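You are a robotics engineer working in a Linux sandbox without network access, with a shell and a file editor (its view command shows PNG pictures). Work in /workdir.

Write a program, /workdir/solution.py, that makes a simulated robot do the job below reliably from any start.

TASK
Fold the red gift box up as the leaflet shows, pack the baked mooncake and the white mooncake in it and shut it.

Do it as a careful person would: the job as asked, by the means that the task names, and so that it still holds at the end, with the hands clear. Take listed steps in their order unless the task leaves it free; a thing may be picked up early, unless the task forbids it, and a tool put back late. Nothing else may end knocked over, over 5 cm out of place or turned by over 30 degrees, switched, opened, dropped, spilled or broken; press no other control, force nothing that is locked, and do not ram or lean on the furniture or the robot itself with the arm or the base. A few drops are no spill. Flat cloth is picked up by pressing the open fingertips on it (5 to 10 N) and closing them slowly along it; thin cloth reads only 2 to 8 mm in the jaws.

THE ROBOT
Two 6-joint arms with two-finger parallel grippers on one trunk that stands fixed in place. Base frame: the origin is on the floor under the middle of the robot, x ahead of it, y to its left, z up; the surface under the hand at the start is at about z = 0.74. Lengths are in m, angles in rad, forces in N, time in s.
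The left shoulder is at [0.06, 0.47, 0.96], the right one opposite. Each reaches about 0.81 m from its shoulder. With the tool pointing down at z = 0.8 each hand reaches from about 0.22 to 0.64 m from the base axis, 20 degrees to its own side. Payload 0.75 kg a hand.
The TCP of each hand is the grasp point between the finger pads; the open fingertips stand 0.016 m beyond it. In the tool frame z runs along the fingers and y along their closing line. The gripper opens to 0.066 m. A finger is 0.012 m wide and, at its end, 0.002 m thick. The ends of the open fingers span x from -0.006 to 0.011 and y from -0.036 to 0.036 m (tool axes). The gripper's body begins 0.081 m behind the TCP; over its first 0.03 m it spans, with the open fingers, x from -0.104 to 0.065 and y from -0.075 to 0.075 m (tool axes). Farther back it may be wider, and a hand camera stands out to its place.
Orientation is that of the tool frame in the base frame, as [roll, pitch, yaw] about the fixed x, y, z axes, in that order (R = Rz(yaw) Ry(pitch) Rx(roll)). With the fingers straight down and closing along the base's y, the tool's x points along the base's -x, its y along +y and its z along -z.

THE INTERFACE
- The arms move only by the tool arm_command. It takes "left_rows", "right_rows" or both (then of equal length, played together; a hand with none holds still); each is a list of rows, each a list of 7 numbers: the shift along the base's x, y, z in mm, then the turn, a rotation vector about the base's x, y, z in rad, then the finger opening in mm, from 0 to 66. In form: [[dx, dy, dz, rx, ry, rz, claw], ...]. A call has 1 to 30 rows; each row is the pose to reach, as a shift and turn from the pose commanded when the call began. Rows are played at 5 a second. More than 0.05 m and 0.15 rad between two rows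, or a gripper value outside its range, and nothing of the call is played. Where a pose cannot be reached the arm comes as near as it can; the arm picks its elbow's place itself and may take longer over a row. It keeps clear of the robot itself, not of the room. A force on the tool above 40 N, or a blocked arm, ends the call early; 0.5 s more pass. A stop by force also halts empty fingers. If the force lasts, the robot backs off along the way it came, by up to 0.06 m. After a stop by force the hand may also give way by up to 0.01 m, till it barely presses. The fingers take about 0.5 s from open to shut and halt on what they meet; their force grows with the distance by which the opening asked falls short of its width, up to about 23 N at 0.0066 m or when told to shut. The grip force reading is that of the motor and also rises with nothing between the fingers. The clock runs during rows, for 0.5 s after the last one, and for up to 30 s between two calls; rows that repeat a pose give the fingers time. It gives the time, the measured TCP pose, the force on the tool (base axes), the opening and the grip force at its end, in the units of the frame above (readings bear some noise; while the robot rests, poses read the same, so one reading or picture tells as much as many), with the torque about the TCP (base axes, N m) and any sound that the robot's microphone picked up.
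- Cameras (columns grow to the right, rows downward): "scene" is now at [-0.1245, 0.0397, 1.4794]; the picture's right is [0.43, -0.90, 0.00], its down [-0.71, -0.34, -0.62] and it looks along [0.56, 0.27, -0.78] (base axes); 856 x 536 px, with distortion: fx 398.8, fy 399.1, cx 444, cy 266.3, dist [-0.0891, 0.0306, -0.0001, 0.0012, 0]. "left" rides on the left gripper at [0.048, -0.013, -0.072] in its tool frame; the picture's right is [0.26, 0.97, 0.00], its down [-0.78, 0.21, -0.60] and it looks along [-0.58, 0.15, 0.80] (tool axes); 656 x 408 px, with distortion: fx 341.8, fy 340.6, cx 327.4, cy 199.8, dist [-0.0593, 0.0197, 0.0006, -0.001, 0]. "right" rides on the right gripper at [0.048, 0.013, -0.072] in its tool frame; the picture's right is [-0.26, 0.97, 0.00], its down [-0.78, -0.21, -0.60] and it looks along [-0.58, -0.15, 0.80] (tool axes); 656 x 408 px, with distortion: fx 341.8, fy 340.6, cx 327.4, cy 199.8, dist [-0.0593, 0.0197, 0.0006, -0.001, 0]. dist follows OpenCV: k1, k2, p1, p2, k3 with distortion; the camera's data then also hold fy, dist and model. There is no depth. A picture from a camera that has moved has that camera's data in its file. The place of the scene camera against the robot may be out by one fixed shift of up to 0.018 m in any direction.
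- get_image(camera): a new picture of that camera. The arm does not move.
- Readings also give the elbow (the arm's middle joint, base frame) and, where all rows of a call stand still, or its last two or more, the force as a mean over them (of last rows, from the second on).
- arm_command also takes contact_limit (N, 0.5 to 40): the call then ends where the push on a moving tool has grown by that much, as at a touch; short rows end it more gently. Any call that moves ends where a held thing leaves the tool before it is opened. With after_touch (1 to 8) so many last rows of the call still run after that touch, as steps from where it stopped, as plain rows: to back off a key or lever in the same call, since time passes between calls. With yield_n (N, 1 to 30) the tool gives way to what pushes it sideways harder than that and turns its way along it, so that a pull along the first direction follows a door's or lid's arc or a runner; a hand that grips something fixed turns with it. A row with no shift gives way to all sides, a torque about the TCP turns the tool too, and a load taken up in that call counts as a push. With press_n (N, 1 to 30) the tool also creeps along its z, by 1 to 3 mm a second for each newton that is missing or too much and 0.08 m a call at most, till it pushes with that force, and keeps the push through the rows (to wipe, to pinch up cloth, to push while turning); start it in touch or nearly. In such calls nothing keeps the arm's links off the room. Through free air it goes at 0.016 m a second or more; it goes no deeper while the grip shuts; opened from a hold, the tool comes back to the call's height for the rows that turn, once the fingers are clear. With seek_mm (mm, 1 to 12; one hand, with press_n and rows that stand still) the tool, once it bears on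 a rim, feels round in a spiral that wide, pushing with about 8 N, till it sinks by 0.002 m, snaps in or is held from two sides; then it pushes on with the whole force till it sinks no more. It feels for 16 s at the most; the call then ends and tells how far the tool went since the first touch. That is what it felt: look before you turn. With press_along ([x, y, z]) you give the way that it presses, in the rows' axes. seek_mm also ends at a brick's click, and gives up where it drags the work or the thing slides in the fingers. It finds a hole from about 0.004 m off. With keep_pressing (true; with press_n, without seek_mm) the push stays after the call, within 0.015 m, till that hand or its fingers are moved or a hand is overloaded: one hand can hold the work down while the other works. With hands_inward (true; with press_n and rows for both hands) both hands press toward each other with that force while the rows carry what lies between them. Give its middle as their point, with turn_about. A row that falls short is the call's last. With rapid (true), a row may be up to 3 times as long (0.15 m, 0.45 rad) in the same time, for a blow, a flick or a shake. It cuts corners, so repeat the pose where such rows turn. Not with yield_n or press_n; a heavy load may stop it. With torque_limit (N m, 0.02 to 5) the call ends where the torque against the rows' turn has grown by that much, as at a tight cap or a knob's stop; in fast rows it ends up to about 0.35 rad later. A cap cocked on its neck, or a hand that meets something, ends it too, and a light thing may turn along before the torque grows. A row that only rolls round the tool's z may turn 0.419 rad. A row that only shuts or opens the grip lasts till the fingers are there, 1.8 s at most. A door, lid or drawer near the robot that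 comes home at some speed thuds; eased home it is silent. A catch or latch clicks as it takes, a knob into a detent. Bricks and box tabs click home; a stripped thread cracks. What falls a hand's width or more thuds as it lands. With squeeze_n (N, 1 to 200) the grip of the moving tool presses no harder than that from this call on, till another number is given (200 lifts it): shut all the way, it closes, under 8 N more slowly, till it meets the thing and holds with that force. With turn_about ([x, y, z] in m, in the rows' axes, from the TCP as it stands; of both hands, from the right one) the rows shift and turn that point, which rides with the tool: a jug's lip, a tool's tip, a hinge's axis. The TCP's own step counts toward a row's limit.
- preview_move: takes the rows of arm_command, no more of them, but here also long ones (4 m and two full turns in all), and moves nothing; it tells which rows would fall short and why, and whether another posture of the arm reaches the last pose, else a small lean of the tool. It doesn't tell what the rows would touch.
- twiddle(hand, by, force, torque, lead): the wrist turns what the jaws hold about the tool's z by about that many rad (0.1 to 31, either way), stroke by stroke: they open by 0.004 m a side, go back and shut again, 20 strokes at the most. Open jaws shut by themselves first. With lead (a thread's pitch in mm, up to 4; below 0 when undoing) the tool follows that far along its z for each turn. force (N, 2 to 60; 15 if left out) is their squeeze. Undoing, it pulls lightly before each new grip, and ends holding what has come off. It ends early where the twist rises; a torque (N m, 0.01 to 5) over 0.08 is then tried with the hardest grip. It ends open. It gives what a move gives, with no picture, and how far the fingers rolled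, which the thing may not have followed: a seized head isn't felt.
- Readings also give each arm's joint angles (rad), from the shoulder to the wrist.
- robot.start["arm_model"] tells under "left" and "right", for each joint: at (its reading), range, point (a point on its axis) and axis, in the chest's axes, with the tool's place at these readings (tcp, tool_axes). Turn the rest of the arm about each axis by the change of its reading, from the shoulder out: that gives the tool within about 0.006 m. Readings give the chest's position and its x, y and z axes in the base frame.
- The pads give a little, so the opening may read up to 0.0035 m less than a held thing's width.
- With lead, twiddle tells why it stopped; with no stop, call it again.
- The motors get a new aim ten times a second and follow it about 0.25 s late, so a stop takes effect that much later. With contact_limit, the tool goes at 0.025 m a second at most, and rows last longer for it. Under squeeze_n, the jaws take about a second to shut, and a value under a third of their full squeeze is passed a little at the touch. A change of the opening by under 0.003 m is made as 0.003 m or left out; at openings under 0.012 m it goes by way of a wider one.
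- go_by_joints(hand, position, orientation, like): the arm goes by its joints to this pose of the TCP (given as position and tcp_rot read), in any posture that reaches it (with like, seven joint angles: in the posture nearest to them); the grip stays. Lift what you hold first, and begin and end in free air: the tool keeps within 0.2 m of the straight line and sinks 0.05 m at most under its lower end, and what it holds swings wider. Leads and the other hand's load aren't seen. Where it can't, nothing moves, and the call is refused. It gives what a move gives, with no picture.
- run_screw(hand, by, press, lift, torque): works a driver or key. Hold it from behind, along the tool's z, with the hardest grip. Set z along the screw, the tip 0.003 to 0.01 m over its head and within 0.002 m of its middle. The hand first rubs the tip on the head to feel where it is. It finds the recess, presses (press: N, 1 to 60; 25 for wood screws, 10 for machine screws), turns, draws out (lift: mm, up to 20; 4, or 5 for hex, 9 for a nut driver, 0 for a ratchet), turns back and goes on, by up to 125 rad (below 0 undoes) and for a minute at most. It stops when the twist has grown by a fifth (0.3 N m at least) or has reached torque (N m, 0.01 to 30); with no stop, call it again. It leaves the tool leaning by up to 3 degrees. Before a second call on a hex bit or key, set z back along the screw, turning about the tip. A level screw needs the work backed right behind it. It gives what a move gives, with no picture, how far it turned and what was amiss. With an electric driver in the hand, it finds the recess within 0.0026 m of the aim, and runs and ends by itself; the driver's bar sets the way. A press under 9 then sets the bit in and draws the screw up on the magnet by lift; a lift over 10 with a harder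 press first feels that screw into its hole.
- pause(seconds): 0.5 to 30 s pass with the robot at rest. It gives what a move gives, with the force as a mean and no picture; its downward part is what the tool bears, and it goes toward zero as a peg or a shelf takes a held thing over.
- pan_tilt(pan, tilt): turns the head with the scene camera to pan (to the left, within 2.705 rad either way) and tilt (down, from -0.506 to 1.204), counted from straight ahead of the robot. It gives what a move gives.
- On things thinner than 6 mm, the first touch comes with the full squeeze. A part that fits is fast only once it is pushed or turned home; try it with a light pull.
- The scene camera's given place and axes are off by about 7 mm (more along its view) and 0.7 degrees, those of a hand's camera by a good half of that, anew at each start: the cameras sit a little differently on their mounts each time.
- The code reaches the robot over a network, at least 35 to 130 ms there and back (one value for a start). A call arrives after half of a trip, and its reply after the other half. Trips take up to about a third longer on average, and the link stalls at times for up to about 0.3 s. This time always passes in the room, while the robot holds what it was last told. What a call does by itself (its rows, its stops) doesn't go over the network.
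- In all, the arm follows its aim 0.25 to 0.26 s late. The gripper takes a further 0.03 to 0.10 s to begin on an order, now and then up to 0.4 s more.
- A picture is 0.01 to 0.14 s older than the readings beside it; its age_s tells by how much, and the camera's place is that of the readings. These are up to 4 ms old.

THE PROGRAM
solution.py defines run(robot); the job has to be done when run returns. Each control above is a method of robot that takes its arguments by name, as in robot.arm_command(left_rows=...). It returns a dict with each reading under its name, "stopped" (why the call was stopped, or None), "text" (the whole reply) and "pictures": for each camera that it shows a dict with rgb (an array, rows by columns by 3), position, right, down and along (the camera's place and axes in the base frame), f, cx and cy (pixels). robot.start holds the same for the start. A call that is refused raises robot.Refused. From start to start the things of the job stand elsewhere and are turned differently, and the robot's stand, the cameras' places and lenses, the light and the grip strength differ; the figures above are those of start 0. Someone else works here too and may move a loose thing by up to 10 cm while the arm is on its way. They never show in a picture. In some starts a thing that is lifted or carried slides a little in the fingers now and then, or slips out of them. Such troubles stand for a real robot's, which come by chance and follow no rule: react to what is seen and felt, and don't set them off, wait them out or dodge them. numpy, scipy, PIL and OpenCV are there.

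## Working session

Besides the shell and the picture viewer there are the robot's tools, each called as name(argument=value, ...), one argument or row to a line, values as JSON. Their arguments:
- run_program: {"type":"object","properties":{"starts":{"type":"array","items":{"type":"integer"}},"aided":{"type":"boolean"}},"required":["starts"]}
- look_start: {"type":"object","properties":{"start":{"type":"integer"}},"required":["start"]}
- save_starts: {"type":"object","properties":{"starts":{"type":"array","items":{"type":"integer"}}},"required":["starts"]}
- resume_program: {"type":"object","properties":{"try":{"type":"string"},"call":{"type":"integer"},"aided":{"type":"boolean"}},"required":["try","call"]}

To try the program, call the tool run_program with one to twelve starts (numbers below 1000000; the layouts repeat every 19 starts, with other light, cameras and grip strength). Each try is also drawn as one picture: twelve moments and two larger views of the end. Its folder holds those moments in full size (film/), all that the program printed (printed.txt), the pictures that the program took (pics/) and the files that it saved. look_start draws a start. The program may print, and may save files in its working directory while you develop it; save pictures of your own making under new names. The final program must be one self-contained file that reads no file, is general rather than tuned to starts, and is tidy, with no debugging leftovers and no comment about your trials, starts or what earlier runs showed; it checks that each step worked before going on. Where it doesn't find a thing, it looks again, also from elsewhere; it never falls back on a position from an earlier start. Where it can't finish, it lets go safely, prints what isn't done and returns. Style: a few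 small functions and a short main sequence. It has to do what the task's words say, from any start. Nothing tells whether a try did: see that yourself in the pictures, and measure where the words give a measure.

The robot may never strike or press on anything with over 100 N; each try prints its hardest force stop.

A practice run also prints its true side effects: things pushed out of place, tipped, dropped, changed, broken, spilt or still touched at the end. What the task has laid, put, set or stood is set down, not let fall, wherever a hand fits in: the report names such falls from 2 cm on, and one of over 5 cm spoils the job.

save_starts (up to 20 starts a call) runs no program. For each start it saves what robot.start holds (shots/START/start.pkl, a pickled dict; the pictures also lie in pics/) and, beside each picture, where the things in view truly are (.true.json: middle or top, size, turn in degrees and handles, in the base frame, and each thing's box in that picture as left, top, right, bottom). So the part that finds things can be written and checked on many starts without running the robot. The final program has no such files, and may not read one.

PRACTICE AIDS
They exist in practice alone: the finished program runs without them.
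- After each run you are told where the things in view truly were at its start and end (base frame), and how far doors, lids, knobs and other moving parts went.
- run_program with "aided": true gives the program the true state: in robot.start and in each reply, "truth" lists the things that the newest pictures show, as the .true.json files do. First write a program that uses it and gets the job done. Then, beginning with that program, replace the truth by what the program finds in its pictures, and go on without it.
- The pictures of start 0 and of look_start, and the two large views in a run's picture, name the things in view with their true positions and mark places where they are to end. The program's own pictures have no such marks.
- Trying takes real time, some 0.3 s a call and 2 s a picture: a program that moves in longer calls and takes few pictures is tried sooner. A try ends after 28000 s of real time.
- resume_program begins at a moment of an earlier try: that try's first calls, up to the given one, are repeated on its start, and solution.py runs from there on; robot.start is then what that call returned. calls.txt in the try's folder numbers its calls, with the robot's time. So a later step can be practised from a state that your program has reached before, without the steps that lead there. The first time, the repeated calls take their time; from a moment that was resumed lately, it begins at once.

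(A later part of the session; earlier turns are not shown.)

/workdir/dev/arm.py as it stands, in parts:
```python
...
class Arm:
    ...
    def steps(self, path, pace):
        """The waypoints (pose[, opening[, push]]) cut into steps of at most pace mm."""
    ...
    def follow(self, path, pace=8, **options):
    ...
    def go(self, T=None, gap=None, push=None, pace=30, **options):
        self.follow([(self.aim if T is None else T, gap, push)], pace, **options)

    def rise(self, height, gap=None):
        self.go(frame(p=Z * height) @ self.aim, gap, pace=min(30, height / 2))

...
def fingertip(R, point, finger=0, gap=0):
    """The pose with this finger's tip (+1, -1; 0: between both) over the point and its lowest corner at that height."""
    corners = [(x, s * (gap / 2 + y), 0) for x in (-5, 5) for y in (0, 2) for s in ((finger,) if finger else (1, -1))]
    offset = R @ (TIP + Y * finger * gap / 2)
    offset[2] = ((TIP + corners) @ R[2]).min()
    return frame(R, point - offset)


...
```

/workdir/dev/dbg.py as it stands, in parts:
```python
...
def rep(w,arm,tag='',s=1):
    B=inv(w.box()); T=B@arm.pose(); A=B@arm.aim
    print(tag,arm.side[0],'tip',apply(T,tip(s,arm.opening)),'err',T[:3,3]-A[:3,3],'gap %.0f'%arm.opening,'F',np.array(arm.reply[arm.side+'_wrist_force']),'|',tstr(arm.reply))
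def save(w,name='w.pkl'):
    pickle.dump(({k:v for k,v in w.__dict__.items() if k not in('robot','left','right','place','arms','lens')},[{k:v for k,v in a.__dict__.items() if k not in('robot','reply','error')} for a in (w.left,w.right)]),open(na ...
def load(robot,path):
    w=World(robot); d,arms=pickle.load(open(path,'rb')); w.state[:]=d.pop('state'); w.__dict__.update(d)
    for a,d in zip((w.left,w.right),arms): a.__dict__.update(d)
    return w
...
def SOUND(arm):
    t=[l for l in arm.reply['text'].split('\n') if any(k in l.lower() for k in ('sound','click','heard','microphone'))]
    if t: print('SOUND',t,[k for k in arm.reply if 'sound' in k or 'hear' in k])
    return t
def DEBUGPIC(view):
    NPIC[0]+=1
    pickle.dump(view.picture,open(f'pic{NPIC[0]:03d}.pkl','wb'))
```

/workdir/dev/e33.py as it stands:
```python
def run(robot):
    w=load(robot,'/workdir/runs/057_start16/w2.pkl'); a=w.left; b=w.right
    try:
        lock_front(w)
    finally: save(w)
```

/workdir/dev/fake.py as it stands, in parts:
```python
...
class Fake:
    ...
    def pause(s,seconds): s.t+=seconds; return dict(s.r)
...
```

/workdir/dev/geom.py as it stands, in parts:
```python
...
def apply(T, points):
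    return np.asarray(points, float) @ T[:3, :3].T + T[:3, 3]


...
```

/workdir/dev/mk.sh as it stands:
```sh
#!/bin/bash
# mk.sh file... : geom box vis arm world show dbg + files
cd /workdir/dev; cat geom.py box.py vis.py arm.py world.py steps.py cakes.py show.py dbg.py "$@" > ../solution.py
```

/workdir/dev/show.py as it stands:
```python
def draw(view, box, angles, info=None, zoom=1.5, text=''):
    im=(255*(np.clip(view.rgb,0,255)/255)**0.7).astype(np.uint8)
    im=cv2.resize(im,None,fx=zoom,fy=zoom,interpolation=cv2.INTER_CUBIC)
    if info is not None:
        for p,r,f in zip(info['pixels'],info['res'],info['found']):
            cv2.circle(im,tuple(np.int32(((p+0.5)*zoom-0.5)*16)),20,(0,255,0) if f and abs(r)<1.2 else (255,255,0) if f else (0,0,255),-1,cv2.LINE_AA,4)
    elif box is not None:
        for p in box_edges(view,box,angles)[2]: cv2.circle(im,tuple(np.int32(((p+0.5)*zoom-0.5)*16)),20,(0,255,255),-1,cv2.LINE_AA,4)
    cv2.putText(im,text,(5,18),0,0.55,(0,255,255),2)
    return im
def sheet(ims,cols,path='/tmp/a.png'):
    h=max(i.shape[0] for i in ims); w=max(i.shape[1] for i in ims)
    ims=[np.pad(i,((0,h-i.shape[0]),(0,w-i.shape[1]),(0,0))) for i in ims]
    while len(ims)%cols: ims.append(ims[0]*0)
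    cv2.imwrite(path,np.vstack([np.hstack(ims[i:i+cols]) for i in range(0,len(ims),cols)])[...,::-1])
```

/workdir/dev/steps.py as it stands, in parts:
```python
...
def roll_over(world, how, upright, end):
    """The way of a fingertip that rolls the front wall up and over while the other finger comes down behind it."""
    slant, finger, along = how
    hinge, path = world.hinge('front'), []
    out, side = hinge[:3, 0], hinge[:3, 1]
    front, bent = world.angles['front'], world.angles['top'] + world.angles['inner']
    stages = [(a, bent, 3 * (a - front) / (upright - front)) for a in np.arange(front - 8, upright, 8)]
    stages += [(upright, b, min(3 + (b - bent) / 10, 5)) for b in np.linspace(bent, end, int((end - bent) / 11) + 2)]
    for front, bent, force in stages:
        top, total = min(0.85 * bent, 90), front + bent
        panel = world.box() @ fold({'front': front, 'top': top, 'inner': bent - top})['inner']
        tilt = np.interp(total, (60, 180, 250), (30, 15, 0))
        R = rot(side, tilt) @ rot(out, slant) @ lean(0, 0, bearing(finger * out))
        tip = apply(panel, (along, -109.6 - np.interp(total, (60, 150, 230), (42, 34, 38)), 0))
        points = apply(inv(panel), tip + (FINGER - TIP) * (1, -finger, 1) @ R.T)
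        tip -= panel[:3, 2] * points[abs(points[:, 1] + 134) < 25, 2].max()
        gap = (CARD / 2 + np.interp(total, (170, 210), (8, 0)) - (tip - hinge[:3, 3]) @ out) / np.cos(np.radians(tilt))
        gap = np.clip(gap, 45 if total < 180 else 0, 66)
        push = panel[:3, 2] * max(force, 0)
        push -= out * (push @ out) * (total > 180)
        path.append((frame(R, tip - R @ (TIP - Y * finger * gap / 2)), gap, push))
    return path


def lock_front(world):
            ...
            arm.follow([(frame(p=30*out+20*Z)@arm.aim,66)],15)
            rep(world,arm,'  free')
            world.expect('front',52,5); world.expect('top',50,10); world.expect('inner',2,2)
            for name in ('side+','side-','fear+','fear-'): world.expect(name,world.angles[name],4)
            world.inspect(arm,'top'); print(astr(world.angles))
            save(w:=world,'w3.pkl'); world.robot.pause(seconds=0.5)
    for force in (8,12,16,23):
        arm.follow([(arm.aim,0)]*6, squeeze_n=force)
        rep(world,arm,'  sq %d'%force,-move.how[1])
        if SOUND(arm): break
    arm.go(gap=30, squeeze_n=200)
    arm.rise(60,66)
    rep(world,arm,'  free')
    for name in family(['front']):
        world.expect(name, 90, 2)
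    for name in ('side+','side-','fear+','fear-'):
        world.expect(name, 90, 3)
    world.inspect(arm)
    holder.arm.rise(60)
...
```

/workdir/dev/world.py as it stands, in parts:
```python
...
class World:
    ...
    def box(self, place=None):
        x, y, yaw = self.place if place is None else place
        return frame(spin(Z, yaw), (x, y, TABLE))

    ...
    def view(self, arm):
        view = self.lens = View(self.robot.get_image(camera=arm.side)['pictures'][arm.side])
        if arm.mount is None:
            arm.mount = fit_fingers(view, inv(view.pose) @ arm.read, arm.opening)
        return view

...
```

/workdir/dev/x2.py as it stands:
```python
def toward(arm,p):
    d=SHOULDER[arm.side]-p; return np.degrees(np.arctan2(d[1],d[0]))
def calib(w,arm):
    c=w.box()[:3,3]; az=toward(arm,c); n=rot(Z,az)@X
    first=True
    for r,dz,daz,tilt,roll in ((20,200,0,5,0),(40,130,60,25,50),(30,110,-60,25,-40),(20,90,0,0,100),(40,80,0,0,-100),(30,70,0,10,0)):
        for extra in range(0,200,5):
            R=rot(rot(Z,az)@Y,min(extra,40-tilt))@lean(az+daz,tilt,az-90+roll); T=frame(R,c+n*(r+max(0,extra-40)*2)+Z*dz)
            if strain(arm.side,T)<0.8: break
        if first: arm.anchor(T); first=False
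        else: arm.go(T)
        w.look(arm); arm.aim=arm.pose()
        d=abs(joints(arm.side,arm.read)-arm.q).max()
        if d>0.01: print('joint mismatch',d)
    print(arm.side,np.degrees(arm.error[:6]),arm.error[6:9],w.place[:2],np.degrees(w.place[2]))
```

resume_program(
  try="051_start16",
  call=296,
  aided=true,
)

```text
start 16: the program crashed; ended at 841 s after 253 calls; force stops 0; side effects: gift box is still touched; picture: runs/061_start16/film.png
truly, at the start (base frame, m): red gift box middle [0.441, 0.205, 0.741], turned -12.0 degrees; baked mooncake middle [0.414, -0.09, 0.755], turned -27.0 degrees; red gift box inside top [0.441, 0.207, 0.743], turned -12.0 degrees; white mooncake middle [0.461, -0.22, 0.755], turned -89.0 degrees; red gift box left front ear middle [0.32, 0.152, 0.741], turned to -0.0 degrees (shut 90.0, open 0.0); red gift box left side middle [0.336, 0.228, 0.741], turned to -0.0 degrees (shut 90.0, open 0.0); red gift box front wall middle [0.425, 0.13, 0.741], turned to -0.0 degrees (shut 90.0, open 0.0); red gift box wall top middle [0.419, 0.102, 0.741], turned to -0.0 degrees (shut 90.0, open 0.0); red gift box inner wall middle [0.413, 0.074, 0.741], turned to -0.0 degrees (shut 90.0, open 0.0); red gift box left back ear middle [0.353, 0.303, 0.741], turned to 0.0 degrees (shut 90.0, open 0.0); red gift box back wall middle [0.457, 0.281, 0.741], turned to -0.0 degrees (shut 90.0, open 0.0); red gift box left lid wing middle [0.381, 0.373, 0.741], turned to 0.0 degrees (shut 90.0, open 0.0); red gift box right front ear middle [0.529, 0.107, 0.741], turned to -0.0 degrees (shut 90.0, open 0.0); red gift box right side middle [0.546, 0.183, 0.741], turned to -0.0 degrees (shut 90.0, open 0.0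); red gift box lid middle [0.473, 0.351, 0.741], turned to -0.0 degrees (shut 90.0, open 0.0); red gift box right back ear middle [0.562, 0.258, 0.741], turned to 0.0 degrees (shut 90.0, open 0.0)
truly, at the end (base frame, m): red gift box middle [0.406, 0.053, 0.741], turned 3.0 degrees; baked mooncake middle [0.537, -0.177, 0.755], turned -27.0 degrees; red gift box inside top [0.406, 0.055, 0.743], turned 3.0 degrees; white mooncake middle [0.461, -0.22, 0.755], turned -89.0 degrees; red gift box back wall middle [0.401, 0.13, 0.742], turned to 0.6 degrees (shut 90.0, open 0.0); red gift box right back ear middle [0.456, 0.103, 0.767], turned to 92.7 degrees (shut 90.0, open 0.0); red gift box left back ear middle [0.351, 0.098, 0.767], turned to 89.7 degrees (shut 90.0, open 0.0); red gift box left side middle [0.325, 0.048, 0.767], turned to 90.4 degrees (shut 90.0, open 0.0); red gift box left front ear middle [0.357, 0.001, 0.767], turned to 89.1 degrees (shut 90.0, open 0.0); red gift box right side middle [0.487, 0.058, 0.767], turned to 90.4 degrees (shut 90.0, open 0.0); red gift box lid middle [0.397, 0.202, 0.742], turned to -0.1 degrees (shut 90.0, open 0.0); red gift box inner wall middle [0.41, -0.009, 0.802], turned to 36.6 degrees (shut 90.0, open 0.0); red gift box right front ear middle [0.461, 0.007, 0.767], turned to 89.1 degrees (shut 90.0, open 0.0); red gift box front wall middle [0.41, -0.015, 0.761], turned to 50.5 degrees (shut 90.0, open 0.0); red gift box wall top middle [0.411, -0.03, 0.784], turned to 56.1 degrees (shut 90.0, open 0.0); red gift box right lid wing middle [0.491, 0.21, 0.742], turned to 0.2 degrees (shut 90.0, open 0.0)
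truly, parts that move: red gift box left front ear turns from 90 (shut) to 0 (open) degrees: -0 at the start, -73.4 to 166.4 on the way, 89.1 at the end; red gift box left side turns from 90 (shut) to 0 (open) degrees: -0 at the start, -0 to 159.4 on the way, 90.4 at the end; red gift box front wall turns from 90 (shut) to 0 (open) degrees: -0 at the start, -0.2 to 90.6 on the way, 50.5 at the end; red gift box wall top turns from 90 (shut) to 0 (open) degrees: -0 at the start, -0 to 97.8 on the way, 56.1 at the end; red gift box inner wall turns from 90 (shut) to 0 (open) degrees: -0 at the start, -1.1 to 66 on the way, 36.6 at the end; red gift box left back ear turns from 90 (shut) to 0 (open) degrees: 0 at the start, -73.4 to 163.3 on the way, 89.7 at the end; red gift box back wall turns from 90 (shut) to 0 (open) degrees: -0 at the start, -0 to 0.9 on the way, 0.6 at the end; red gift box left lid wing turns from 90 (shut) to 0 (open) degrees: 0 at the start, 0 to 0.1 on the way, 0.1 at the end
=90 fear-=90 front=89 inner=57 side+=90 side-=90 top=98 box [406.  54. 741.] 4 t0
  24 r tip [  2.6 -33.4  23.3] err [2.3 4.5 8.5] gap 20 F [5.2 9.6 3.7] | bear+=93 bear-=90 fear+=90 fear-=90 front=89 inner=62 side+=90 side-=90 top=97 box [406.  54. 741.] 4 t0
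  sq 8 r tip [  2.2 -33.1  23.3] err [2.  4.8 8.5] gap 20 F [0.5 2.3 0.2] | bear+=93 bear-=90 fear+=90 fear-=90 front=89 inner=62 side+=90 side-=90 top=97 box [406.  53. 741.] 4 t0
  sq 12 r tip [  2.5 -33.7  23.3] err [2.2 4.3 8.5] gap 20 F [-0.6  0.9 -0.1] | bear+=93 bear-=90 fear+=90 fear-=90 front=89 inner=63 side+=90 side-=90 top=97 box [406.  53. 741.] 4 t0
  sq 16 r tip [  2.  -34.   23.6] err [1.8 4.1 8.8] gap 20 F [-1.7 -2.  -0.3] | bear+=93 bear-=90 fear+=90 fear-=90 front=89 inner=64 side+=90 side-=90 top=96 box [406.  53. 742.] 4 t0
  sq 23 r tip [  2.1 -34.7  23.4] err [1.9 3.7 8.6] gap 19 F [4.  8.2 2.6] | bear+=93 bear-=90 fear+=90 fear-=90 front=89 inner=66 side+=90 side-=90 top=94 box [406.  53. 741.] 4 t0
  free r tip [  0.  -16.2  69.3] err [ 0.  -1.  -5.2] gap 66 F [-0.3  0.1 -3.7] | bear+=93 bear-=90 fear+=89 fear-=89 front=50 inner=37 side+=90 side-=90 top=56 box [406.  53. 741.] 4 t0
look 32 r n 82 share 0.40 step [-1.5  0.9  0.2] [-0.1 -0.3  0.2] bear+=93 bear-=91 fear+=90 fear-=90 front=88 inner=90 side+=89 side-=90 top=90
look 33 r n 227 share 0.57 step [0.6 0.8 0.5] [-0.1 -0.1  0.3] bear+=93 bear-=90 fear+=89 fear-=91 front=90 inner=92 side+=89 side-=89 top=91
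look 34 r n 237 share 0.40 step [-0.5  1.   0.9] [-0.  -0.7  0.7] bear+=94 bear-=91 fear+=90 fear-=90 front=100 inner=90 side+=89 side-=91 top=90
look 35 r n 272 share 0.40 step [ 1.  -2.4 -2.1] [ 0.2 -0.3  0.4] bear+=92 bear-=89 fear+=90 fear-=90 front=90 inner=90 side+=91 side-=91 top=90
look 36 r n 263 share 0.61 step [-0.5  1.9  1.4] [-0.   0.   0.1] bear+=92 bear-=90 fear+=90 fear-=90 front=91 inner=90 side+=91 side-=90 top=90
Traceback (most recent call last):
  File "solution.py", line 1213, in run
    lock_front(w)
    ~~~~~~~~~~^^^
  File "solution.py", line 1081, in lock_front
    world.inspect(arm)
    ~~~~~~~~~~~~~^^^^^
  File "solution.py", line 666, in inspect
    raise Trouble(f"cannot make out the box's {' and '.join(names) or 'place'}")
<run_path>.Trouble: cannot make out the box's place
```

```bash
cd /workdir; cut -c1-200 runs/061_start16/printed.txt | head -100
```

```text
  plan slide the box | l cost 0.26 tilt 30 az 82 cam -98
look 1 l n 34 share 0.60 step [ 2.   0.2 -0. ] [ 0.2  0.1 -1.1] 
  plan slide the box | l cost 0.14 tilt 40 az 86 cam -94
  plan lift the top | l cost 0.66 tilt 2 az -90 cam -180
     0 l tip [ -13.6 -156.9   -0.5] err [ 1.4 -0.1 -1.1] gap 62 F [ 6.8 -9.9 13.9] |  box [402. 158. 742.] 0 t0
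     20 l tip [ -15.1 -152.8   18. ] err [ 0.1  1.  -1.4] gap 61 F [ 5.1 -6.9 13.7] | inner=11 top=11 box [401. 159. 741.] -1 t0
     38 l tip [ -16.5 -131.9   24.1] err [-1.3  6.3 -5.9] gap 42 F [ 1.6 -1.3  9.7] | top=6 box [401. 161. 742.] -1 t0
   prise top 61.9 41.9 top=6 box [401. 161. 742.] -1 t0
   prised top=3 | top=6 box [400. 165. 742.] -1 t0
  plan lift the top | l cost 0.61 tilt 2 az -91 cam 179
     0 l tip [ -15.1 -157.7   -0.4] err [-0.1 -1.  -1. ] gap 62 F [ 6.7 -8.7 13. ] | top=6 box [400. 164. 742.] -1 t0
     20 l tip [ -16.1 -154.1   17.6] err [-0.8 -0.4 -1.6] gap 61 F [ 5.5 -7.5 12.1] | inner=8 top=17 box [400. 165. 741.] -1 t0
     38 l tip [ -17.8 -144.    31.7] err [-2.5 -0.2 -2. ] gap 55 F [ 2.3 -4.6 11.8] | inner=13 top=28 box [400. 168. 742.] -2 t0
   prise top 61.9 55.1 inner=13 top=28 box [400. 168. 742.] -2 t0
   prised top=7 | top=9 box [400. 172. 742.] -2 t0
  plan lift the side+ | l cost 0.52 tilt 2 az -2 cam 88
     0 l tip [131.9  17.7  -0.6] err [ 1.  -0.3 -1.2] gap 62 F [ 6.7 -3.  14.2] | top=9 box [400. 172. 741.] -2 t0
     20 l tip [127.9  18.6  15.9] err [-0.1  0.2 -1.7] gap 61 F [ 7.5 -4.5 13.3] | side+=20 top=9 box [399. 172. 741.] -1 t0
     38 l tip [120.4  19.   30.5] err [-0.4  0.5 -1.3] gap 59 F [ 5.  -4.6 13.5] | side+=38 top=9 box [399. 172. 741.] -1 t0
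   prise side+ 61.6 58.8 side+=38 top=9 box [399. 172. 741.] -1 t0
   prised side+=14 top=8 | side+=13 top=9 box [397. 172. 741.] -1 t0
  plan lift the side- | l cost 0.21 tilt 2 az 179 cam 89
     0 l tip [-132.8    1.2   -0.7] err [-1.6  1.  -1.3] gap 62 F [-5.6  4.  23. ] | side+=13 top=9 box [397. 172. 741.] -1 t0
     20 l tip [-129.8    0.9   16.5] err [-1.3  0.8 -1.5] gap 61 F [-6.3  4.3 22.4] | side+=13 side-=21 top=9 box [397. 172. 741.] -1 t0
     38 l tip [-122.2    0.4   30.4] err [-1.1  0.2 -1.7] gap 59 F [-6.1  3.9 21.1] | side+=13 side-=38 top=9 box [397. 172. 741.] -1 t0
   prise side- 62.4 59.3 side+=13 side-=38 top=9 box [397. 172. 741.] -1 t0
   prised side+=13 side-=15 top=9 | side+=13 side-=14 top=9 box [398. 172. 741.] -1 t0
  plan slide the box | l cost 0.30 tilt 40 az 88 cam -92
  plan fold the side+ | l cost 0.79 tilt 41 az 80 cam -81 | r cost 0.44 tilt 30 az -151 cam 29
   before side+=14 side-=14 top=8 | side+=13 side-=14 top=9 box [411.  53. 741.] 1 t0
 end l tip [ 54.7 -16.3  24.7] err [9.5 1.8 6.1] gap 23 F [ 6.5  0.9 13.5] | bear+=-16 fear+=-16 side+=143 side-=14 top=9 box [408.  56. 741.] 3 t0
 end l tip [ 51.6 -16.5  19.9] err [6.3 1.6 1.3] gap 23 F [ 8.9 -2.9 17.4] | bear+=-48 fear+=-48 side+=153 side-=14 top=9 box [408.  56. 741.] 3 t0
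[ -9.3  -0.2 -28.5]
side+ seen bear+=-39 fear+=-40 side+=92 side-=15 top=9 | bear+=-41 fear+=-41 side+=93 side-=14 top=9 box [406.  53. 742.] 3 t0
  plan fold the side- | l cost 0.25 tilt 14 az 137 cam 91 | r cost 0.66 tilt 40 az -76 cam 104
   before bear+=-39 fear+=-41 side+=93 side-=15 top=8 | bear+=-41 fear+=-41 side+=93 side-=14 top=9 box [406.  54. 741.] 3 t0
 end l tip [-46.3 -17.8  21.9] err [-0.4  0.2  6.1] gap 25 F [-10.7  11.5  20. ] | bear+=-41 bear-=-25 fear+=-41 fear-=-25 side+=92 side-=147 top=9 box [411.  54. 741.] 2 t0
 end l tip [-42.  -18.   15.4] err [ 3.6 -0.  -0.4] gap 25 F [-2.7  1.1 13.2] | bear+=-41 bear-=-70 fear+=-41 fear-=-70 side+=92 side-=159 top=9 box [411.  54. 741.] 3 t0
[  6.3   0.3 -19.4]
side- seen bear+=-42 bear-=-39 fear+=-41 fear-=-38 side+=94 side-=91 top=8 | bear+=-40 bear-=-39 fear+=-41 fear-=-39 side+=92 side-=92 top=9 box [409.  50. 742.] 2 t0
  plan fold the fear+ | r cost 0.73 tilt 26 az -132 cam -141 | l cost 0.21 tilt 30 az 78 cam -102
   in r tip [ 79.7 -34.2  39.5] err [-0.5  1.3  3.1] gap 38 F [-3.7 -5.3  2.1] | bear+=-40 bear-=-39 fear+=103 fear-=-39 side+=84 side-=92 top=9 box [408.  49. 741.] 1 t0
fear+ seen 56.5 bear+=-40 bear-=-39 fear+=57 fear-=-39 side+=83 side-=92 top=9 box [409.  49. 741.] 2 t0
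   in r tip [ 91.3 -15.7  33.2] err [ 2.3 -0.5  4.1] gap 22 F [-7.1 -7.6  2.1] | bear+=-40 bear-=-39 fear+=164 fear-=-39 side+=88 side-=92 top=9 box [409.  49. 741.] 2 t0
fear+ seen 93.8 bear+=-40 bear-=-39 fear+=94 fear-=-39 side+=89 side-=92 top=9 box [409.  49. 741.] 2 t0
  plan fold the fear- | r cost 0.34 tilt 18 az -120 cam 146 | l cost 0.26 tilt 30 az 82 cam -98
   in r tip [-68.1 -31.4  32.3] err [-1.1  1.3  2.5] gap 26 F [-3.6 -5.1  2.1] | bear+=-40 bear-=-39 fear+=93 fear-=101 side+=89 side-=81 top=9 box [407.  50. 741.] 2 t0
fear- seen 56.3 bear+=-40 bear-=-39 fear+=93 fear-=56 side+=89 side-=80 top=9 box [407.  50. 741.] 2 t0
   in r tip [-84.8 -13.8  26.8] err [ 1.3 -0.2  2.6] gap 22 F [-3.  -6.5  2.3] | bear+=-40 bear-=-39 fear+=93 fear-=154 side+=89 side-=85 top=9 box [407.  50. 741.] 2 t0
look 22 r n 387 share 0.79 step [-1.  -0.1  0.5] [-0.  0. -0.] bear+=-40 bear-=-39 fear+=94 fear-=92 side+=89 side-=86 top=8
fear- seen 92.4 bear+=-40 bear-=-39 fear+=93 fear-=92 side+=89 side-=86 top=9 box [407.  50. 741.] 2 t0
  plan fold the bear+ | l cost 0.39 tilt 18 az 139 cam 147 | r cost 0.93 tilt 40 az -101 cam 79
   in l tip [45.5 47.3 24.1] err [-0.7 -0.2  0.8] gap 37 F [-3.7  4.1  2.1] | bear+=101 bear-=-39 fear+=93 fear-=92 side+=81 side-=86 top=9 box [406.  53. 741.] 2 t0
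bear+ seen 55.8 bear+=56 bear-=-39 fear+=93 fear-=92 side+=81 side-=86 top=9 box [406.  53. 741.] 2 t0
   in l tip [67.2 12.9 25. ] err [ 0.3 -0.9  1.5] gap 21 F [-4.2  5.9  1.4] | bear+=161 bear-=-39 fear+=93 fear-=92 side+=89 side-=86 top=9 box [406.  53. 741.] 2 t0
bear+ seen 92.4 bear+=93 bear-=-39 fear+=93 fear-=92 side+=90 side-=86 top=9 box [407.  53. 741.] 2 t0
  plan fold the bear- | l cost 0.12 tilt 10 az 175 cam -145 | r cost 0.96 tilt 40 az -100 cam 80
   in l tip [-43.9  50.6  32.3] err [0.6 0.7 0.6] gap 29 F [-3.7  6.   1.5] | bear+=93 bear-=97 fear+=93 fear-=92 side+=90 side-=82 top=9 box [405.  52. 741.] 2 t0
bear- seen 56.0 bear+=93 bear-=54 fear+=93 fear-=92 side+=90 side-=80 top=9 box [405.  52. 741.] 2 t0
   in l tip [-59.2  15.3  29.7] err [ 1.4 -0.3  1.5] gap 28 F [-2.1  5.3  2.1] | bear+=93 bear-=150 fear+=93 fear-=92 side+=90 side-=82 top=9 box [405.  52. 741.] 2 t0
look 28 l n 354 share 0.74 step [0.  1.  0.2] [-0.1  0.1  0.1] bear+=94 bear-=91 fear+=93 fear-=94 side+=88 side-=85 top=7
bear- seen 90.8 bear+=93 bear-=90 fear+=93 fear-=92 side+=90 side-=84 top=9 box [405.  52. 741.] 2 t0
  plan fold the front | r cost 0.53 tilt 18 az -88 cam -178 | l cost 0.39 tilt 30 az 180 cam -0
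   before bear+=93 bear-=91 fear+=94 fear-=94 side+=89 side-=85 top=8 | bear+=93 bear-=90 fear+=93 fear-=92 side+=90 side-=84 top=9 box [404.  49. 741.] 1 t0
 end r tip [  9.5 -67.7  97.9] err [  9.7 -10.8   1.9] gap 29 F [ -9.4 -19.9   4.2] | bear+=93 bear-=90 fear+=93 fear-=92 front=63 inner=9 side+=90 side-=84 top=22 box [407.  53. 741.] 4 t0
 end r tip [  9.5 -67.7  97.9] err [  9.7 -10.8   1.9] gap 29 F [ -9.4 -19.9   4.2] | bear+=93 bear-=90 fear+=93 fear-=92 front=63 inner=9 side+=90 side-=84 top=22 box [407.  53. 741.] 4 t0
[-0.2  7.   0.2]
front seen bear+=93 bear-=91 fear+=95 fear-=94 front=35 side+=88 side-=85 top=9 | bear+=93 bear-=90 fear+=93 fear-=92 front=33 side+=90 side-=84 top=11 box [405.  55. 742.] 4 t0
  plan roll the front wall over | r cost 0.72 tilt 31 az -106 cam 178 | l cost 0.65 tilt 40 az 82 cam -98
look 31 r n 87 share 0.79 step [ 2.2 -2.3  0.1] [ 0.4  0.4 -0.1] bear+=93 bear-=91 fear+=95 fear-=94 front=35 side+=90 side-=85 top=9
  0 r tip [   0.5 -134.1   57.8] err [ 0.5 -0.4 -1.8] gap 45 F [-0.1 -1.9 -3.3] | bear+=93 bear-=90 fear+=93 fear-=92 front=33 side+=90 side-=84 top=11 box [406.  54. 741.] 4 t0
  2 r tip [   0.2 -114.3   78.1] err [ 0.3 -1.4 -2.8] gap 45 F [-0.2 -1.2 -4.6] | bear+=93 bear-=90 fear+=93 fear-=92 front=47 inner=2 side+=90 side-=84 top=12 box [406.  54. 741.] 4 t0
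  4 r tip [  0.6 -87.8  93.6] err [ 0.6 -0.6 -0.1] gap 45 F [-5.5 -6.2  0.5] | bear+=93 bear-=90 fear+=93 fear-=92 front=60 inner=4 side+=90 side-=84 top=16 box [406.  54. 742.] 4 t1
  6 r tip [  1.3 -60.2  97.9] err [ 1.1 -0.9 -0.4] gap 45 F [-4.9 -7.   0.4] | bear+=93 bear-=90 fear+=93 fear-=92 front=77 inner=4 side+=90 side-=84 top=16 box [406.  54. 742.] 4 t0
  8 r tip [  0.9 -40.4  97. ] err [ 0.9 -0.4  1.3] gap 45 F [-4.3 -7.4  1.1] | bear+=93 bear-=90 fear+=93 fear-=92 front=89 inner=4 side+=90 side-=84 top=17 box [406.  54. 741.] 4 t0
  10 r tip [  1.5 -25.7  89.4] err [1.4 0.7 2. ] gap 45 F [-5.3 -7.6  3. ] | bear+=93 bear-=90 fear+=93 fear-=92 front=91 inner=11 side+=90 side-=84 top=27 box [406.  54. 741.] 4 t0
  12 r tip [  1.5 -15.4  78.5] err [1.4 2.  3.6] gap 46 F [-4.2 -6.2  4.2] | bear+=93 bear-=90 fear+=93 fear-=94 front=91 inner=13 side+=90 side-=84 top=44 box [406.  54. 741.] 4 t0
  14 r tip [ 0.9 -9.  63.3] err [0.9 2.  2.4] gap 50 F [-3.6 -5.6  4.3] | bear+=93 bear-=90 fear+=94 fear-=96 front=90 inner=13 side+=89 side-=86 top=66 box [406.  54. 741.] 4 t0
  16 r tip [ 1.3 -9.9 46. ] err [ 1.2 -0.6  0.5] gap 48 F [-4.7 -8.2  3.8] | bear+=93 bear-=90 fear+=93 fear-=94 front=89 inner=12 side+=90 side-=90 top=91 box [406.  54. 741.] 4 t0
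  18 r tip [  2.2 -11.7  37.5] err [2.1 0.9 5.2] gap 42 F [-5.2 -8.7  5.3] | bear+=93 bear-=90 fear+=92 fear-=92 front=89 inner=19 side+=90 side-=90 top=98 box [406.  54. 741.] 4 t0
  20 r tip [  2.3 -19.1  28.2] err [2.2 1.6 6.4] gap 34 F [-4.9 -9.1  6.4] | bear+=93 bear-=90 fear+=91 fear-=91 front=89 inner=37 side+=90 side-=90 top=98 box [406.  54. 741.] 4 t0
  22 r tip [  3.1 -29.1  23.4] err [2.8 3.5 7.6] gap 23 F [ 3.8  6.  -0.1] | bear+=93 bear-=90 fear+=90 fear-=90 front=89 inner=57 side+=90 side-=90 top=98 box [406.  54. 741.] 4 t0
  24 r tip [  2.6 -33.4  23.3] err [2.3 4.5 8.5] gap 20 F [5.2 9.6 3.7] | bear+=93 bear-=90 fear+=90 fear-=90 front=89 inner=62 side+=90 side-=90 top=97 box [406.  54. 741.] 4 t0
  sq 8 r tip [  2.2 -33.1  23.3] err [2.  4.8 8.5] gap 20 F [0.5 2.3 0.2] | bear+=93 bear-=90 fear+=90 fear-=90 front=89 inner=62 side+=90 side-=90 top=97 box [406.  53. 741.] 4 t0
  sq 12 r tip [  2.5 -33.7  23.3] err [2.2 4.3 8.5] gap 20 F [-0.6  0.9 -0.1] | bear+=93 bear-=90 fear+=90 fear-=90 front=89 inner=63 side+=90 side-=90 top=97 box [406.  53. 741.] 4 t0
  sq 16 r tip [  2.  -34.   23.6] err [1.8 4.1 8.8] gap 20 F [-1.7 -2.  -0.3] | bear+=93 bear-=90 fear+=90 fear-=90 front=89 inner=64 side+=90 side-=90 top=96 box [406.  53. 742.] 4 t0
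  sq 23 r tip [  2.1 -34.7  23.4] err [1.9 3.7 8.6] gap 19 F [4.  8.2 2.6] | bear+=93 bear-=90 fear+=90 fear-=90 front=89 inner=66 side+=90 side-=90 top=94 box [406.  53. 741.] 4 t0
  free r tip [  0.  -16.2  69.3] err [ 0.  -1.  -5.2] gap 66 F [-0.3  0.1 -3.7] | bear+=93 bear-=90 fear+=89 fear-=89 front=50 inner=37 side+=90 side-=90 top=56 box [406.  53. 741.] 4 t0
look 32 r n 82 share 0.40 step [-1.5  0.9  0.2] [-0.1 -0.3  0.2] bear+=93 bear-=91 fear+=90 fear-=90 front=88 inner=90 side+=89 side-=90 top=90
look 33 r n 227 share 0.57 step [0.6 0.8 0.5] [-0.1 -0.1  0.3] bear+=93 bear-=90 fear+=89 fear-=91 front=90 inner=92 side+=89 side-=89 top=91
look 34 r n 237 share 0.40 step [-0.5  1.   0.9] [-0.  -0.7  0.7] bear+=94 bear-=91 fear+=90 fear-=90 front=100 inner=90 side+=89 side-=91 top=90
look 35 r n 272 share 0.40 step [ 1.  -2.4 -2.1] [ 0.2 -0.3  0.4] bear+=92 bear-=89 fear+=90 fear-=90 front=90 inner=90 side+=91 side-=91 top=90
look 36 r n 263 share 0.61 step [-0.5  1.9  1.4] [-0.   0.   0.1] bear+=92 bear-=90 fear+=90 fear-=90 front=91 inner=90 side+=91 side-=90 top=90
Traceback (most recent call last):
  File "solution.py", line 1213, in run
    lock_front(w)
```

```bash
cd /workdir; grep -n pause runs/061_start16/calls.txt | tail -4; python3 - <<'E'
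p='dev/steps.py'; s=open(p).read()
s=s.replace("top, total = min(0.85 * bent, 90), front + bent","top, total = np.interp(bent, (0, 105, 152, 180), (0, 92, 95, 58)), front + bent")
s=s.replace("np.interp(total, (60, 150, 230), (42, 34, 38))","np.interp(total, (60, 150, 230), (44, 41, 38))")
s=s.replace("push -= out * (push @ out) * (total > 180)","push = push * (total < 235) - out * (push @ out) * (180 < total < 235)")
s=s.replace('''        rep(world,arm,'  sq %d'%force,-move.how[1])
''','''        rep(world,arm,'  sq %d'%force,-move.how[1])
        if force==23: DEBUGPIC(world.view(holder.arm)); DEBUGPIC(world.view(arm)); save(world,'w5.pkl'); world.robot.pause(seconds=0.55)
''')
open(p,'w').write(s)
E
sed -i 's#057_start16/w2#061_start16/w4#' dev/e33.py; dev/mk.sh x2.py e33.py; python3 dev/fake.py | grep  'plan'
```

```text
489:489 712.0 s pause
495:495 721.5 s pause
508:508 752.7 s pause
514:514 763.3 s pause
  plan roll the front wall over | r cost 0.71 tilt 31 az -106 cam 178 | l cost 0.65 tilt 40 az 82 cam -98
```

resume_program(
  try="061_start16",
  call=514,
  aided=true,
)

```text
start 16: the program crashed; ended at 837 s after 38 calls; force stops 0; side effects: gift box is still touched; picture: runs/062_start16/film.png
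truly, at the start (base frame, m): red gift box middle [0.441, 0.205, 0.741], turned -12.0 degrees; baked mooncake middle [0.414, -0.09, 0.755], turned -27.0 degrees; red gift box inside top [0.441, 0.207, 0.743], turned -12.0 degrees; white mooncake middle [0.461, -0.22, 0.755], turned -89.0 degrees; red gift box left front ear middle [0.32, 0.152, 0.741], turned to -0.0 degrees (shut 90.0, open 0.0); red gift box left side middle [0.336, 0.228, 0.741], turned to -0.0 degrees (shut 90.0, open 0.0); red gift box front wall middle [0.425, 0.13, 0.741], turned to -0.0 degrees (shut 90.0, open 0.0); red gift box wall top middle [0.419, 0.102, 0.741], turned to -0.0 degrees (shut 90.0, open 0.0); red gift box inner wall middle [0.413, 0.074, 0.741], turned to -0.0 degrees (shut 90.0, open 0.0); red gift box left back ear middle [0.353, 0.303, 0.741], turned to 0.0 degrees (shut 90.0, open 0.0); red gift box back wall middle [0.457, 0.281, 0.741], turned to -0.0 degrees (shut 90.0, open 0.0); red gift box left lid wing middle [0.381, 0.373, 0.741], turned to 0.0 degrees (shut 90.0, open 0.0); red gift box right front ear middle [0.529, 0.107, 0.741], turned to -0.0 degrees (shut 90.0, open 0.0); red gift box right side middle [0.546, 0.183, 0.741], turned to -0.0 degrees (shut 90.0, open 0.0); red gift box lid middle [0.473, 0.351, 0.741], turned to -0.0 degrees (shut 90.0, open 0.0); red gift box right back ear middle [0.562, 0.258, 0.741], turned to 0.0 degrees (shut 90.0, open 0.0)
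truly, at the end (base frame, m): red gift box middle [0.406, 0.053, 0.741], turned 4.0 degrees; baked mooncake middle [0.537, -0.177, 0.755], turned -27.0 degrees; red gift box inside top [0.406, 0.055, 0.743], turned 4.0 degrees; white mooncake middle [0.461, -0.22, 0.755], turned -89.0 degrees; red gift box back wall middle [0.401, 0.13, 0.741], turned to 0.1 degrees (shut 90.0, open 0.0); red gift box right back ear middle [0.455, 0.103, 0.766], turned to 92.7 degrees (shut 90.0, open 0.0); red gift box left back ear middle [0.351, 0.098, 0.766], turned to 89.7 degrees (shut 90.0, open 0.0); red gift box left side middle [0.325, 0.048, 0.767], turned to 91.1 degrees (shut 90.0, open 0.0); red gift box left front ear middle [0.357, 0.001, 0.766], turned to 89.2 degrees (shut 90.0, open 0.0); red gift box right side middle [0.487, 0.058, 0.767], turned to 91.3 degrees (shut 90.0, open 0.0); red gift box lid middle [0.397, 0.202, 0.742], turned to -0.1 degrees (shut 90.0, open 0.0); red gift box inner wall middle [0.41, -0.009, 0.802], turned to 36.4 degrees (shut 90.0, open 0.0); red gift box front wall middle [0.41, -0.015, 0.761], turned to 50.4 degrees (shut 90.0, open 0.0); red gift box wall top middle [0.411, -0.03, 0.784], turned to 56.3 degrees (shut 90.0, open 0.0); red gift box right lid wing middle [0.491, 0.21, 0.742], turned to 0.2 degrees (shut 90.0, open 0.0); red gift box left lid wing middle [0.302, 0.199, 0.742], turned to 0.1 degrees (shut 90.0, open 0.0)
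truly, parts that move: red gift box left front ear turns from 90 (shut) to 0 (open) degrees: -0 at the start, -73.4 to 166.4 on the way, 89.2 at the end; red gift box left side turns from 90 (shut) to 0 (open) degrees: -0 at the start, -0 to 159.4 on the way, 91.1 at the end; red gift box front wall turns from 90 (shut) to 0 (open) degrees: -0 at the start, -0.2 to 90.7 on the way, 50.4 at the end; red gift box wall top turns from 90 (shut) to 0 (open) degrees: -0 at the start, -0 to 97.9 on the way, 56.3 at the end; red gift box inner wall turns from 90 (shut) to 0 (open) degrees: -0 at the start, -1.1 to 65.5 on the way, 36.4 at the end; red gift box left back ear turns from 90 (shut) to 0 (open) degrees: 0 at the start, -73.4 to 163.3 on the way, 89.7 at the end; red gift box back wall turns from 90 (shut) to 0 (open) degrees: -0 at the start, -0 to 0.4 on the way, 0.1 at the end; red gift box left lid wing turns from 90 (shut) to 0 (open) degrees: 0 at the start, 0 to 0.1 on the way, 0.1 at the end
r+=90 fear-=90 front=88 inner=48 side+=91 side-=91 top=98 box [406.  54. 741.] 4 t0
  24 r tip [  1.6 -32.2  24.2] err [1.4 6.2 5.8] gap 20 F [ 6.6 12.6  0.1] | bear+=93 bear-=90 fear+=90 fear-=90 front=89 inner=61 side+=91 side-=91 top=98 box [406.  54. 741.] 4 t0
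  sq 8 r tip [  1.6 -32.9  24.2] err [1.4 5.6 5.7] gap 20 F [ 8.2 13.5  0.7] | bear+=93 bear-=90 fear+=90 fear-=90 front=89 inner=62 side+=91 side-=91 top=97 box [406.  54. 741.] 4 t0
  sq 12 r tip [  1.1 -33.4  24.3] err [1.  5.2 5.8] gap 20 F [3.1 7.2 0.4] | bear+=93 bear-=90 fear+=90 fear-=90 front=89 inner=62 side+=91 side-=91 top=97 box [406.  53. 741.] 4 t0
  sq 16 r tip [  1.  -34.   24.3] err [0.9 4.9 5.9] gap 19 F [3.2 5.6 0.1] | bear+=93 bear-=90 fear+=90 fear-=90 front=89 inner=63 side+=91 side-=91 top=96 box [406.  53. 742.] 4 t0
  sq 23 r tip [  0.9 -34.   24.4] err [0.8 5.1 6. ] gap 19 F [ 2.3  5.1 -0.4] | bear+=93 bear-=90 fear+=90 fear-=90 front=89 inner=65 side+=91 side-=91 top=95 box [406.  53. 742.] 4 t0
  free r tip [  0.3 -16.6  74.9] err [ 0.4 -0.6 -3.3] gap 66 F [-0.7  0.  -2.1] | bear+=93 bear-=90 fear+=89 fear-=89 front=50 inner=36 side+=91 side-=91 top=56 box [406.  53. 741.] 4 t0
look 4 r n 83 share 0.43 step [-0.4  0.8  0.2] [-0.1 -0.1  0.1] bear+=93 bear-=91 fear+=90 fear-=90 front=89 inner=90 side+=89 side-=90 top=90
look 5 r n 217 share 0.56 step [0.9 0.7 0.5] [-0.  -0.   0.1] bear+=92 bear-=90 fear+=90 fear-=90 front=91 inner=91 side+=90 side-=89 top=91
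look 6 r n 228 share 0.39 step [-1.6  1.   1. ] [ 0.  -0.5  0.5] bear+=94 bear-=91 fear+=89 fear-=90 front=100 inner=90 side+=90 side-=92 top=90
look 7 r n 258 share 0.38 step [-0.3 -3.  -1.3] [ 0.2 -0.1  0.3] bear+=91 bear-=89 fear+=90 fear-=90 front=90 inner=90 side+=92 side-=91 top=90
look 8 r n 268 share 0.63 step [-0.4  1.8  1.6] [ 0.1  0.1 -0.1] bear+=92 bear-=90 fear+=90 fear-=90 front=91 inner=90 side+=92 side-=90 top=90
Traceback (most recent call last):
  File "solution.py", line 1200, in run
    lock_front(w)
    ~~~~~~~~~~^^^
  File "solution.py", line 1082, in lock_front
    world.inspect(arm)
    ~~~~~~~~~~~~~^^^^^
  File "solution.py", line 666, in inspect
    raise Trouble(f"cannot make out the box's {' and '.join(names) or 'place'}")
<run_path>.Trouble: cannot make out the box's place
```

```bash
cd /workdir; cut -c1-200 runs/062_start16/printed.txt | sed 's/bear+=93 bear-=90//' | head -24; ls runs/062_start16/pics | head
```

```text
  plan roll the front wall over | r cost 0.71 tilt 31 az -106 cam 178 | l cost 0.65 tilt 40 az 82 cam -98
  0 r tip [   0.5 -135.4   59.2] err [ 0.6 -0.5 -2. ] gap 45 F [-1.7 -1.5 -3.3] |  fear+=93 fear-=92 front=33 side+=90 side-=84 top=11 box [406.  54. 741.] 4 t0
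  2 r tip [   0.9 -115.1   81.1] err [ 0.9 -1.2 -1.6] gap 45 F [-0.5 -1.6 -4.2] |  fear+=93 fear-=92 front=46 inner=2 side+=90 side-=84 top=12 box [406.  54. 741.] 4 t0
  4 r tip [  1.1 -89.   96.4] err [ 1.1 -1.3 -0.2] gap 45 F [-5.1 -5.7  0. ] |  fear+=93 fear-=92 front=60 inner=3 side+=90 side-=84 top=15 box [406.  54. 742.] 4 t0
  6 r tip [  1.  -59.2 102.5] err [ 0.8 -0.2  0.4] gap 45 F [-4.1 -7.4  2.5] |  fear+=93 fear-=92 front=76 inner=4 side+=90 side-=84 top=17 box [406.  54. 742.] 4 t0
  8 r tip [  0.9 -38.2 101.4] err [0.9 0.1 1.1] gap 45 F [-5.2 -7.4  0.7] |  fear+=93 fear-=92 front=88 inner=4 side+=90 side-=84 top=17 box [406.  54. 741.] 4 t0
  10 r tip [  0.9 -21.6  93.3] err [0.9 0.8 1.6] gap 45 F [-4.6 -8.8  3.2] |  fear+=93 fear-=92 front=91 inner=11 side+=90 side-=84 top=27 box [406.  54. 741.] 4 t0
  12 r tip [ 1.8 -9.6 80.6] err [1.9 1.2 2.6] gap 53 F [-4.8 -7.2  3.7] |  fear+=94 fear-=94 front=91 inner=13 side+=89 side-=84 top=45 box [406.  54. 741.] 4 t0
  14 r tip [ 0.9 -4.6 63.4] err [0.8 1.1 2.1] gap 56 F [-4.2 -6.4  3.7] |  fear+=94 fear-=96 front=90 inner=13 side+=89 side-=86 top=67 box [406.  54. 741.] 4 t0
  16 r tip [ 0.9 -6.1 44.9] err [0.8 0.2 0.6] gap 51 F [-5.4 -7.9  4.2] |  fear+=93 fear-=92 front=87 inner=12 side+=90 side-=90 top=94 box [406.  54. 741.] 4 t0
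  18 r tip [  1.7 -10.1  36.4] err [1.6 1.3 5. ] gap 43 F [-5.2 -8.4  5.7] |  fear+=92 fear-=92 front=88 inner=24 side+=91 side-=91 top=94 box [406.  54. 741.] 4 t0
  20 r tip [  2.  -18.9  28.8] err [1.8 2.  7.7] gap 34 F [ -7.4 -10.8   5.4] |  fear+=90 fear-=90 front=88 inner=37 side+=91 side-=91 top=98 box [406.  54. 741.] 4 t0
  22 r tip [  2.  -25.4  26.1] err [1.8 5.4 8.1] gap 27 F [5.  9.9 0.1] |  fear+=90 fear-=90 front=88 inner=48 side+=91 side-=91 top=98 box [406.  54. 741.] 4 t0
  24 r tip [  1.6 -32.2  24.2] err [1.4 6.2 5.8] gap 20 F [ 6.6 12.6  0.1] |  fear+=90 fear-=90 front=89 inner=61 side+=91 side-=91 top=98 box [406.  54. 741.] 4 t0
  sq 8 r tip [  1.6 -32.9  24.2] err [1.4 5.6 5.7] gap 20 F [ 8.2 13.5  0.7] |  fear+=90 fear-=90 front=89 inner=62 side+=91 side-=91 top=97 box [406.  54. 741.] 4 t0
  sq 12 r tip [  1.1 -33.4  24.3] err [1.  5.2 5.8] gap 20 F [3.1 7.2 0.4] |  fear+=90 fear-=90 front=89 inner=62 side+=91 side-=91 top=97 box [406.  53. 741.] 4 t0
  sq 16 r tip [  1.  -34.   24.3] err [0.9 4.9 5.9] gap 19 F [3.2 5.6 0.1] |  fear+=90 fear-=90 front=89 inner=63 side+=91 side-=91 top=96 box [406.  53. 742.] 4 t0
  sq 23 r tip [  0.9 -34.   24.4] err [0.8 5.1 6. ] gap 19 F [ 2.3  5.1 -0.4] |  fear+=90 fear-=90 front=89 inner=65 side+=91 side-=91 top=95 box [406.  53. 742.] 4 t0
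  free r tip [  0.3 -16.6  74.9] err [ 0.4 -0.6 -3.3] gap 66 F [-0.7  0.  -2.1] |  fear+=89 fear-=89 front=50 inner=36 side+=91 side-=91 top=56 box [406.  53. 741.] 4 t0
look 4 r n 83 share 0.43 step [-0.4  0.8  0.2] [-0.1 -0.1  0.1] bear+=93 bear-=91 fear+=90 fear-=90 front=89 inner=90 side+=89 side-=90 top=90
look 5 r n 217 share 0.56 step [0.9 0.7 0.5] [-0.  -0.   0.1] bear+=92 bear-=90 fear+=90 fear-=90 front=91 inner=91 side+=90 side-=89 top=91
look 6 r n 228 share 0.39 step [-1.6  1.   1. ] [ 0.  -0.5  0.5] bear+=94 bear-=91 fear+=89 fear-=90 front=100 inner=90 side+=90 side-=92 top=90
look 7 r n 258 share 0.38 step [-0.3 -3.  -1.3] [ 0.2 -0.1  0.3] bear+=91 bear-=89 fear+=90 fear-=90 front=90 inner=90 side+=92 side-=91 top=90
look 8 r n 268 share 0.63 step [-0.4  1.8  1.6] [ 0.1  0.1 -0.1] bear+=92 bear-=90 fear+=90 fear-=90 front=91 inner=90 side+=92 side-=90 top=90
582_right.json
582_right.png
602_left.json
602_left.png
603_right.json
603_right.png
607_right.json
607_right.png
609_right.json
609_right.png
```

```bash
cd /workdir/runs/062_start16/pics; python3 -c "
import cv2,numpy as np
a=cv2.imread('602_left.png'); b=cv2.imread('603_right.png')
f=lambda i:(255*(cv2.resize(i,None,fx=1.6,fy=1.6,interpolation=cv2.INTER_CUBIC)/255.)**0.6).astype('uint8')
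cv2.imwrite('/tmp/a.png',np.vstack([f(a),f(b)]))"; grep -n pause ../calls.txt | tail -1
```

```text
541:541 807.9 s pause
```

View /tmp/a.png

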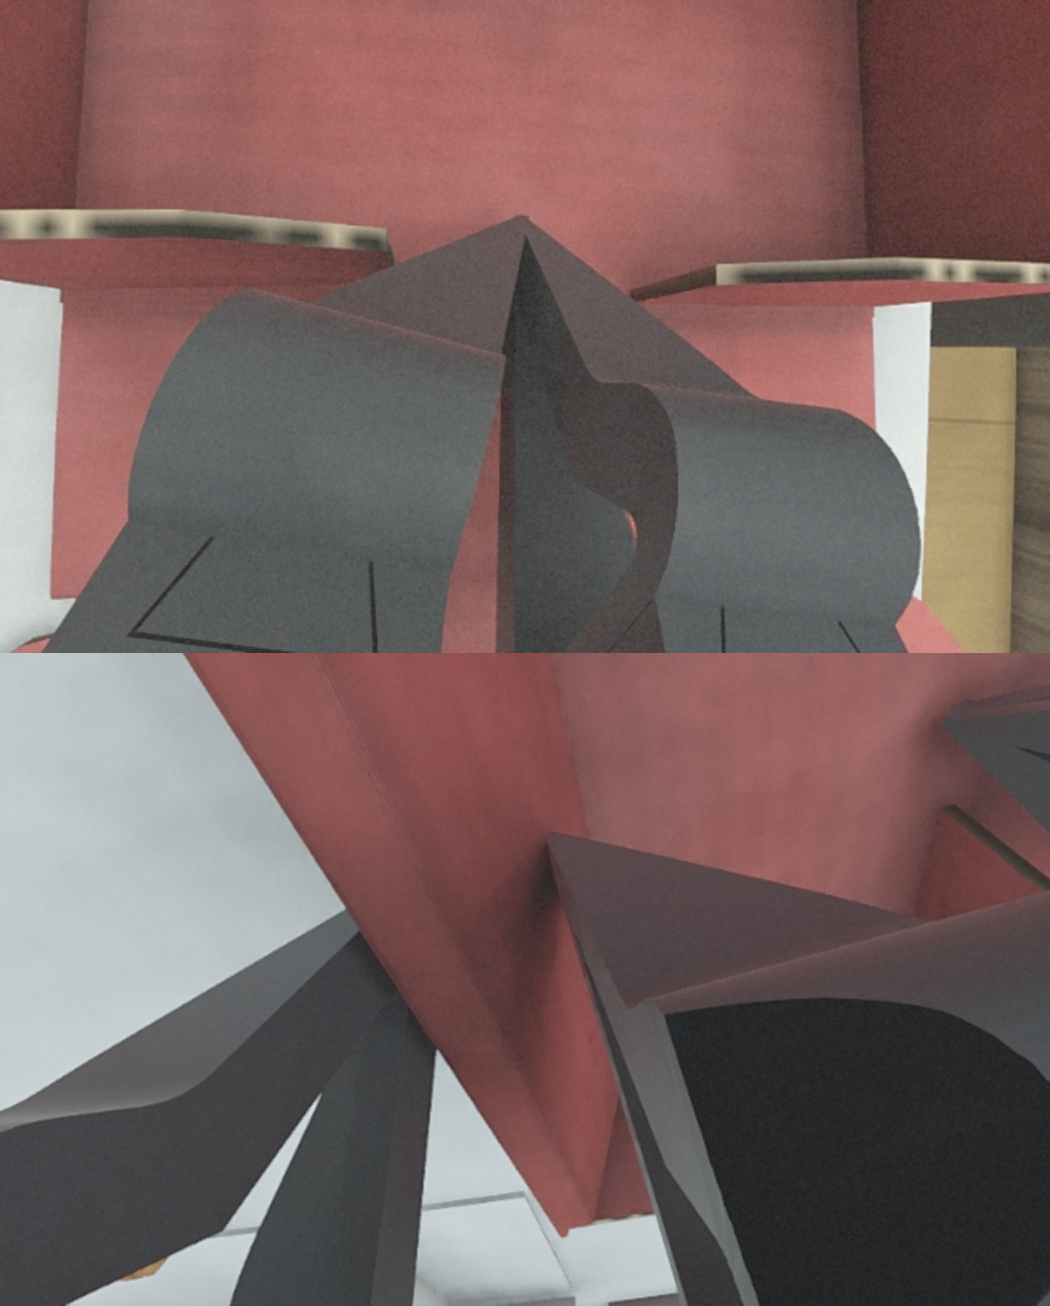

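```bash
cd /workdir; cat > dev/e35.py <<'E'
def run(robot):
    w=load(robot,'/workdir/runs/062_start16/w5.pkl'); a=w.left; b=w.right
    R=b.aim[:3,:3]; f=1 if R[1,1]>0 else -1
    def at(gap,z,dy=0): return fingertip(R,apply(w.box(),(0,-53+gap/2+dy,z)))
    rep(w,b,'0',f)
    b.follow([(at(24,18),24,-5*Z),(at(31,5),31,-10*Z),(at(31,5),31,-10*Z)],5,squeeze_n=8); rep(w,b,'down',f)
    b.follow([(at(31,6),31,0*Z)],5); rep(w,b,'level',f)
    for force,gap in ((10,26),(13,24),(16,18),(19,14),(23,10)):
        b.follow([(at(min(b.opening,gap+6),6.5),0,2*Z)]*5,squeeze_n=force); rep(w,b,'sq %d'%force,f); SOUND(b)
    b.follow([(at(b.opening,5),0,-6*Z)]*3,squeeze_n=12); rep(w,b,'dn',f); SOUND(b)
    b.go(at(30,8),30,squeeze_n=200); rep(w,b,'open',f); SOUND(b)
    b.rise(60,66); rep(w,b,'free',f)
    save(w)
E
dev/mk.sh x2.py e35.py; python3 dev/fake.py | tail -3
```

```text
open r tip [ -2.5 -21.1   3.9] err [-2.4  1.9 -4.9] gap 30 F [ 0.1 -0.1 -0.1] | 
free r tip [ 0.8 -1.6 77. ] err [0.9 3.2 7.7] gap 66 F [ 0.1 -0.1 -0.1] | 
sim 15.200000000000003 calls 10 cpu 0.09888124465942383
```

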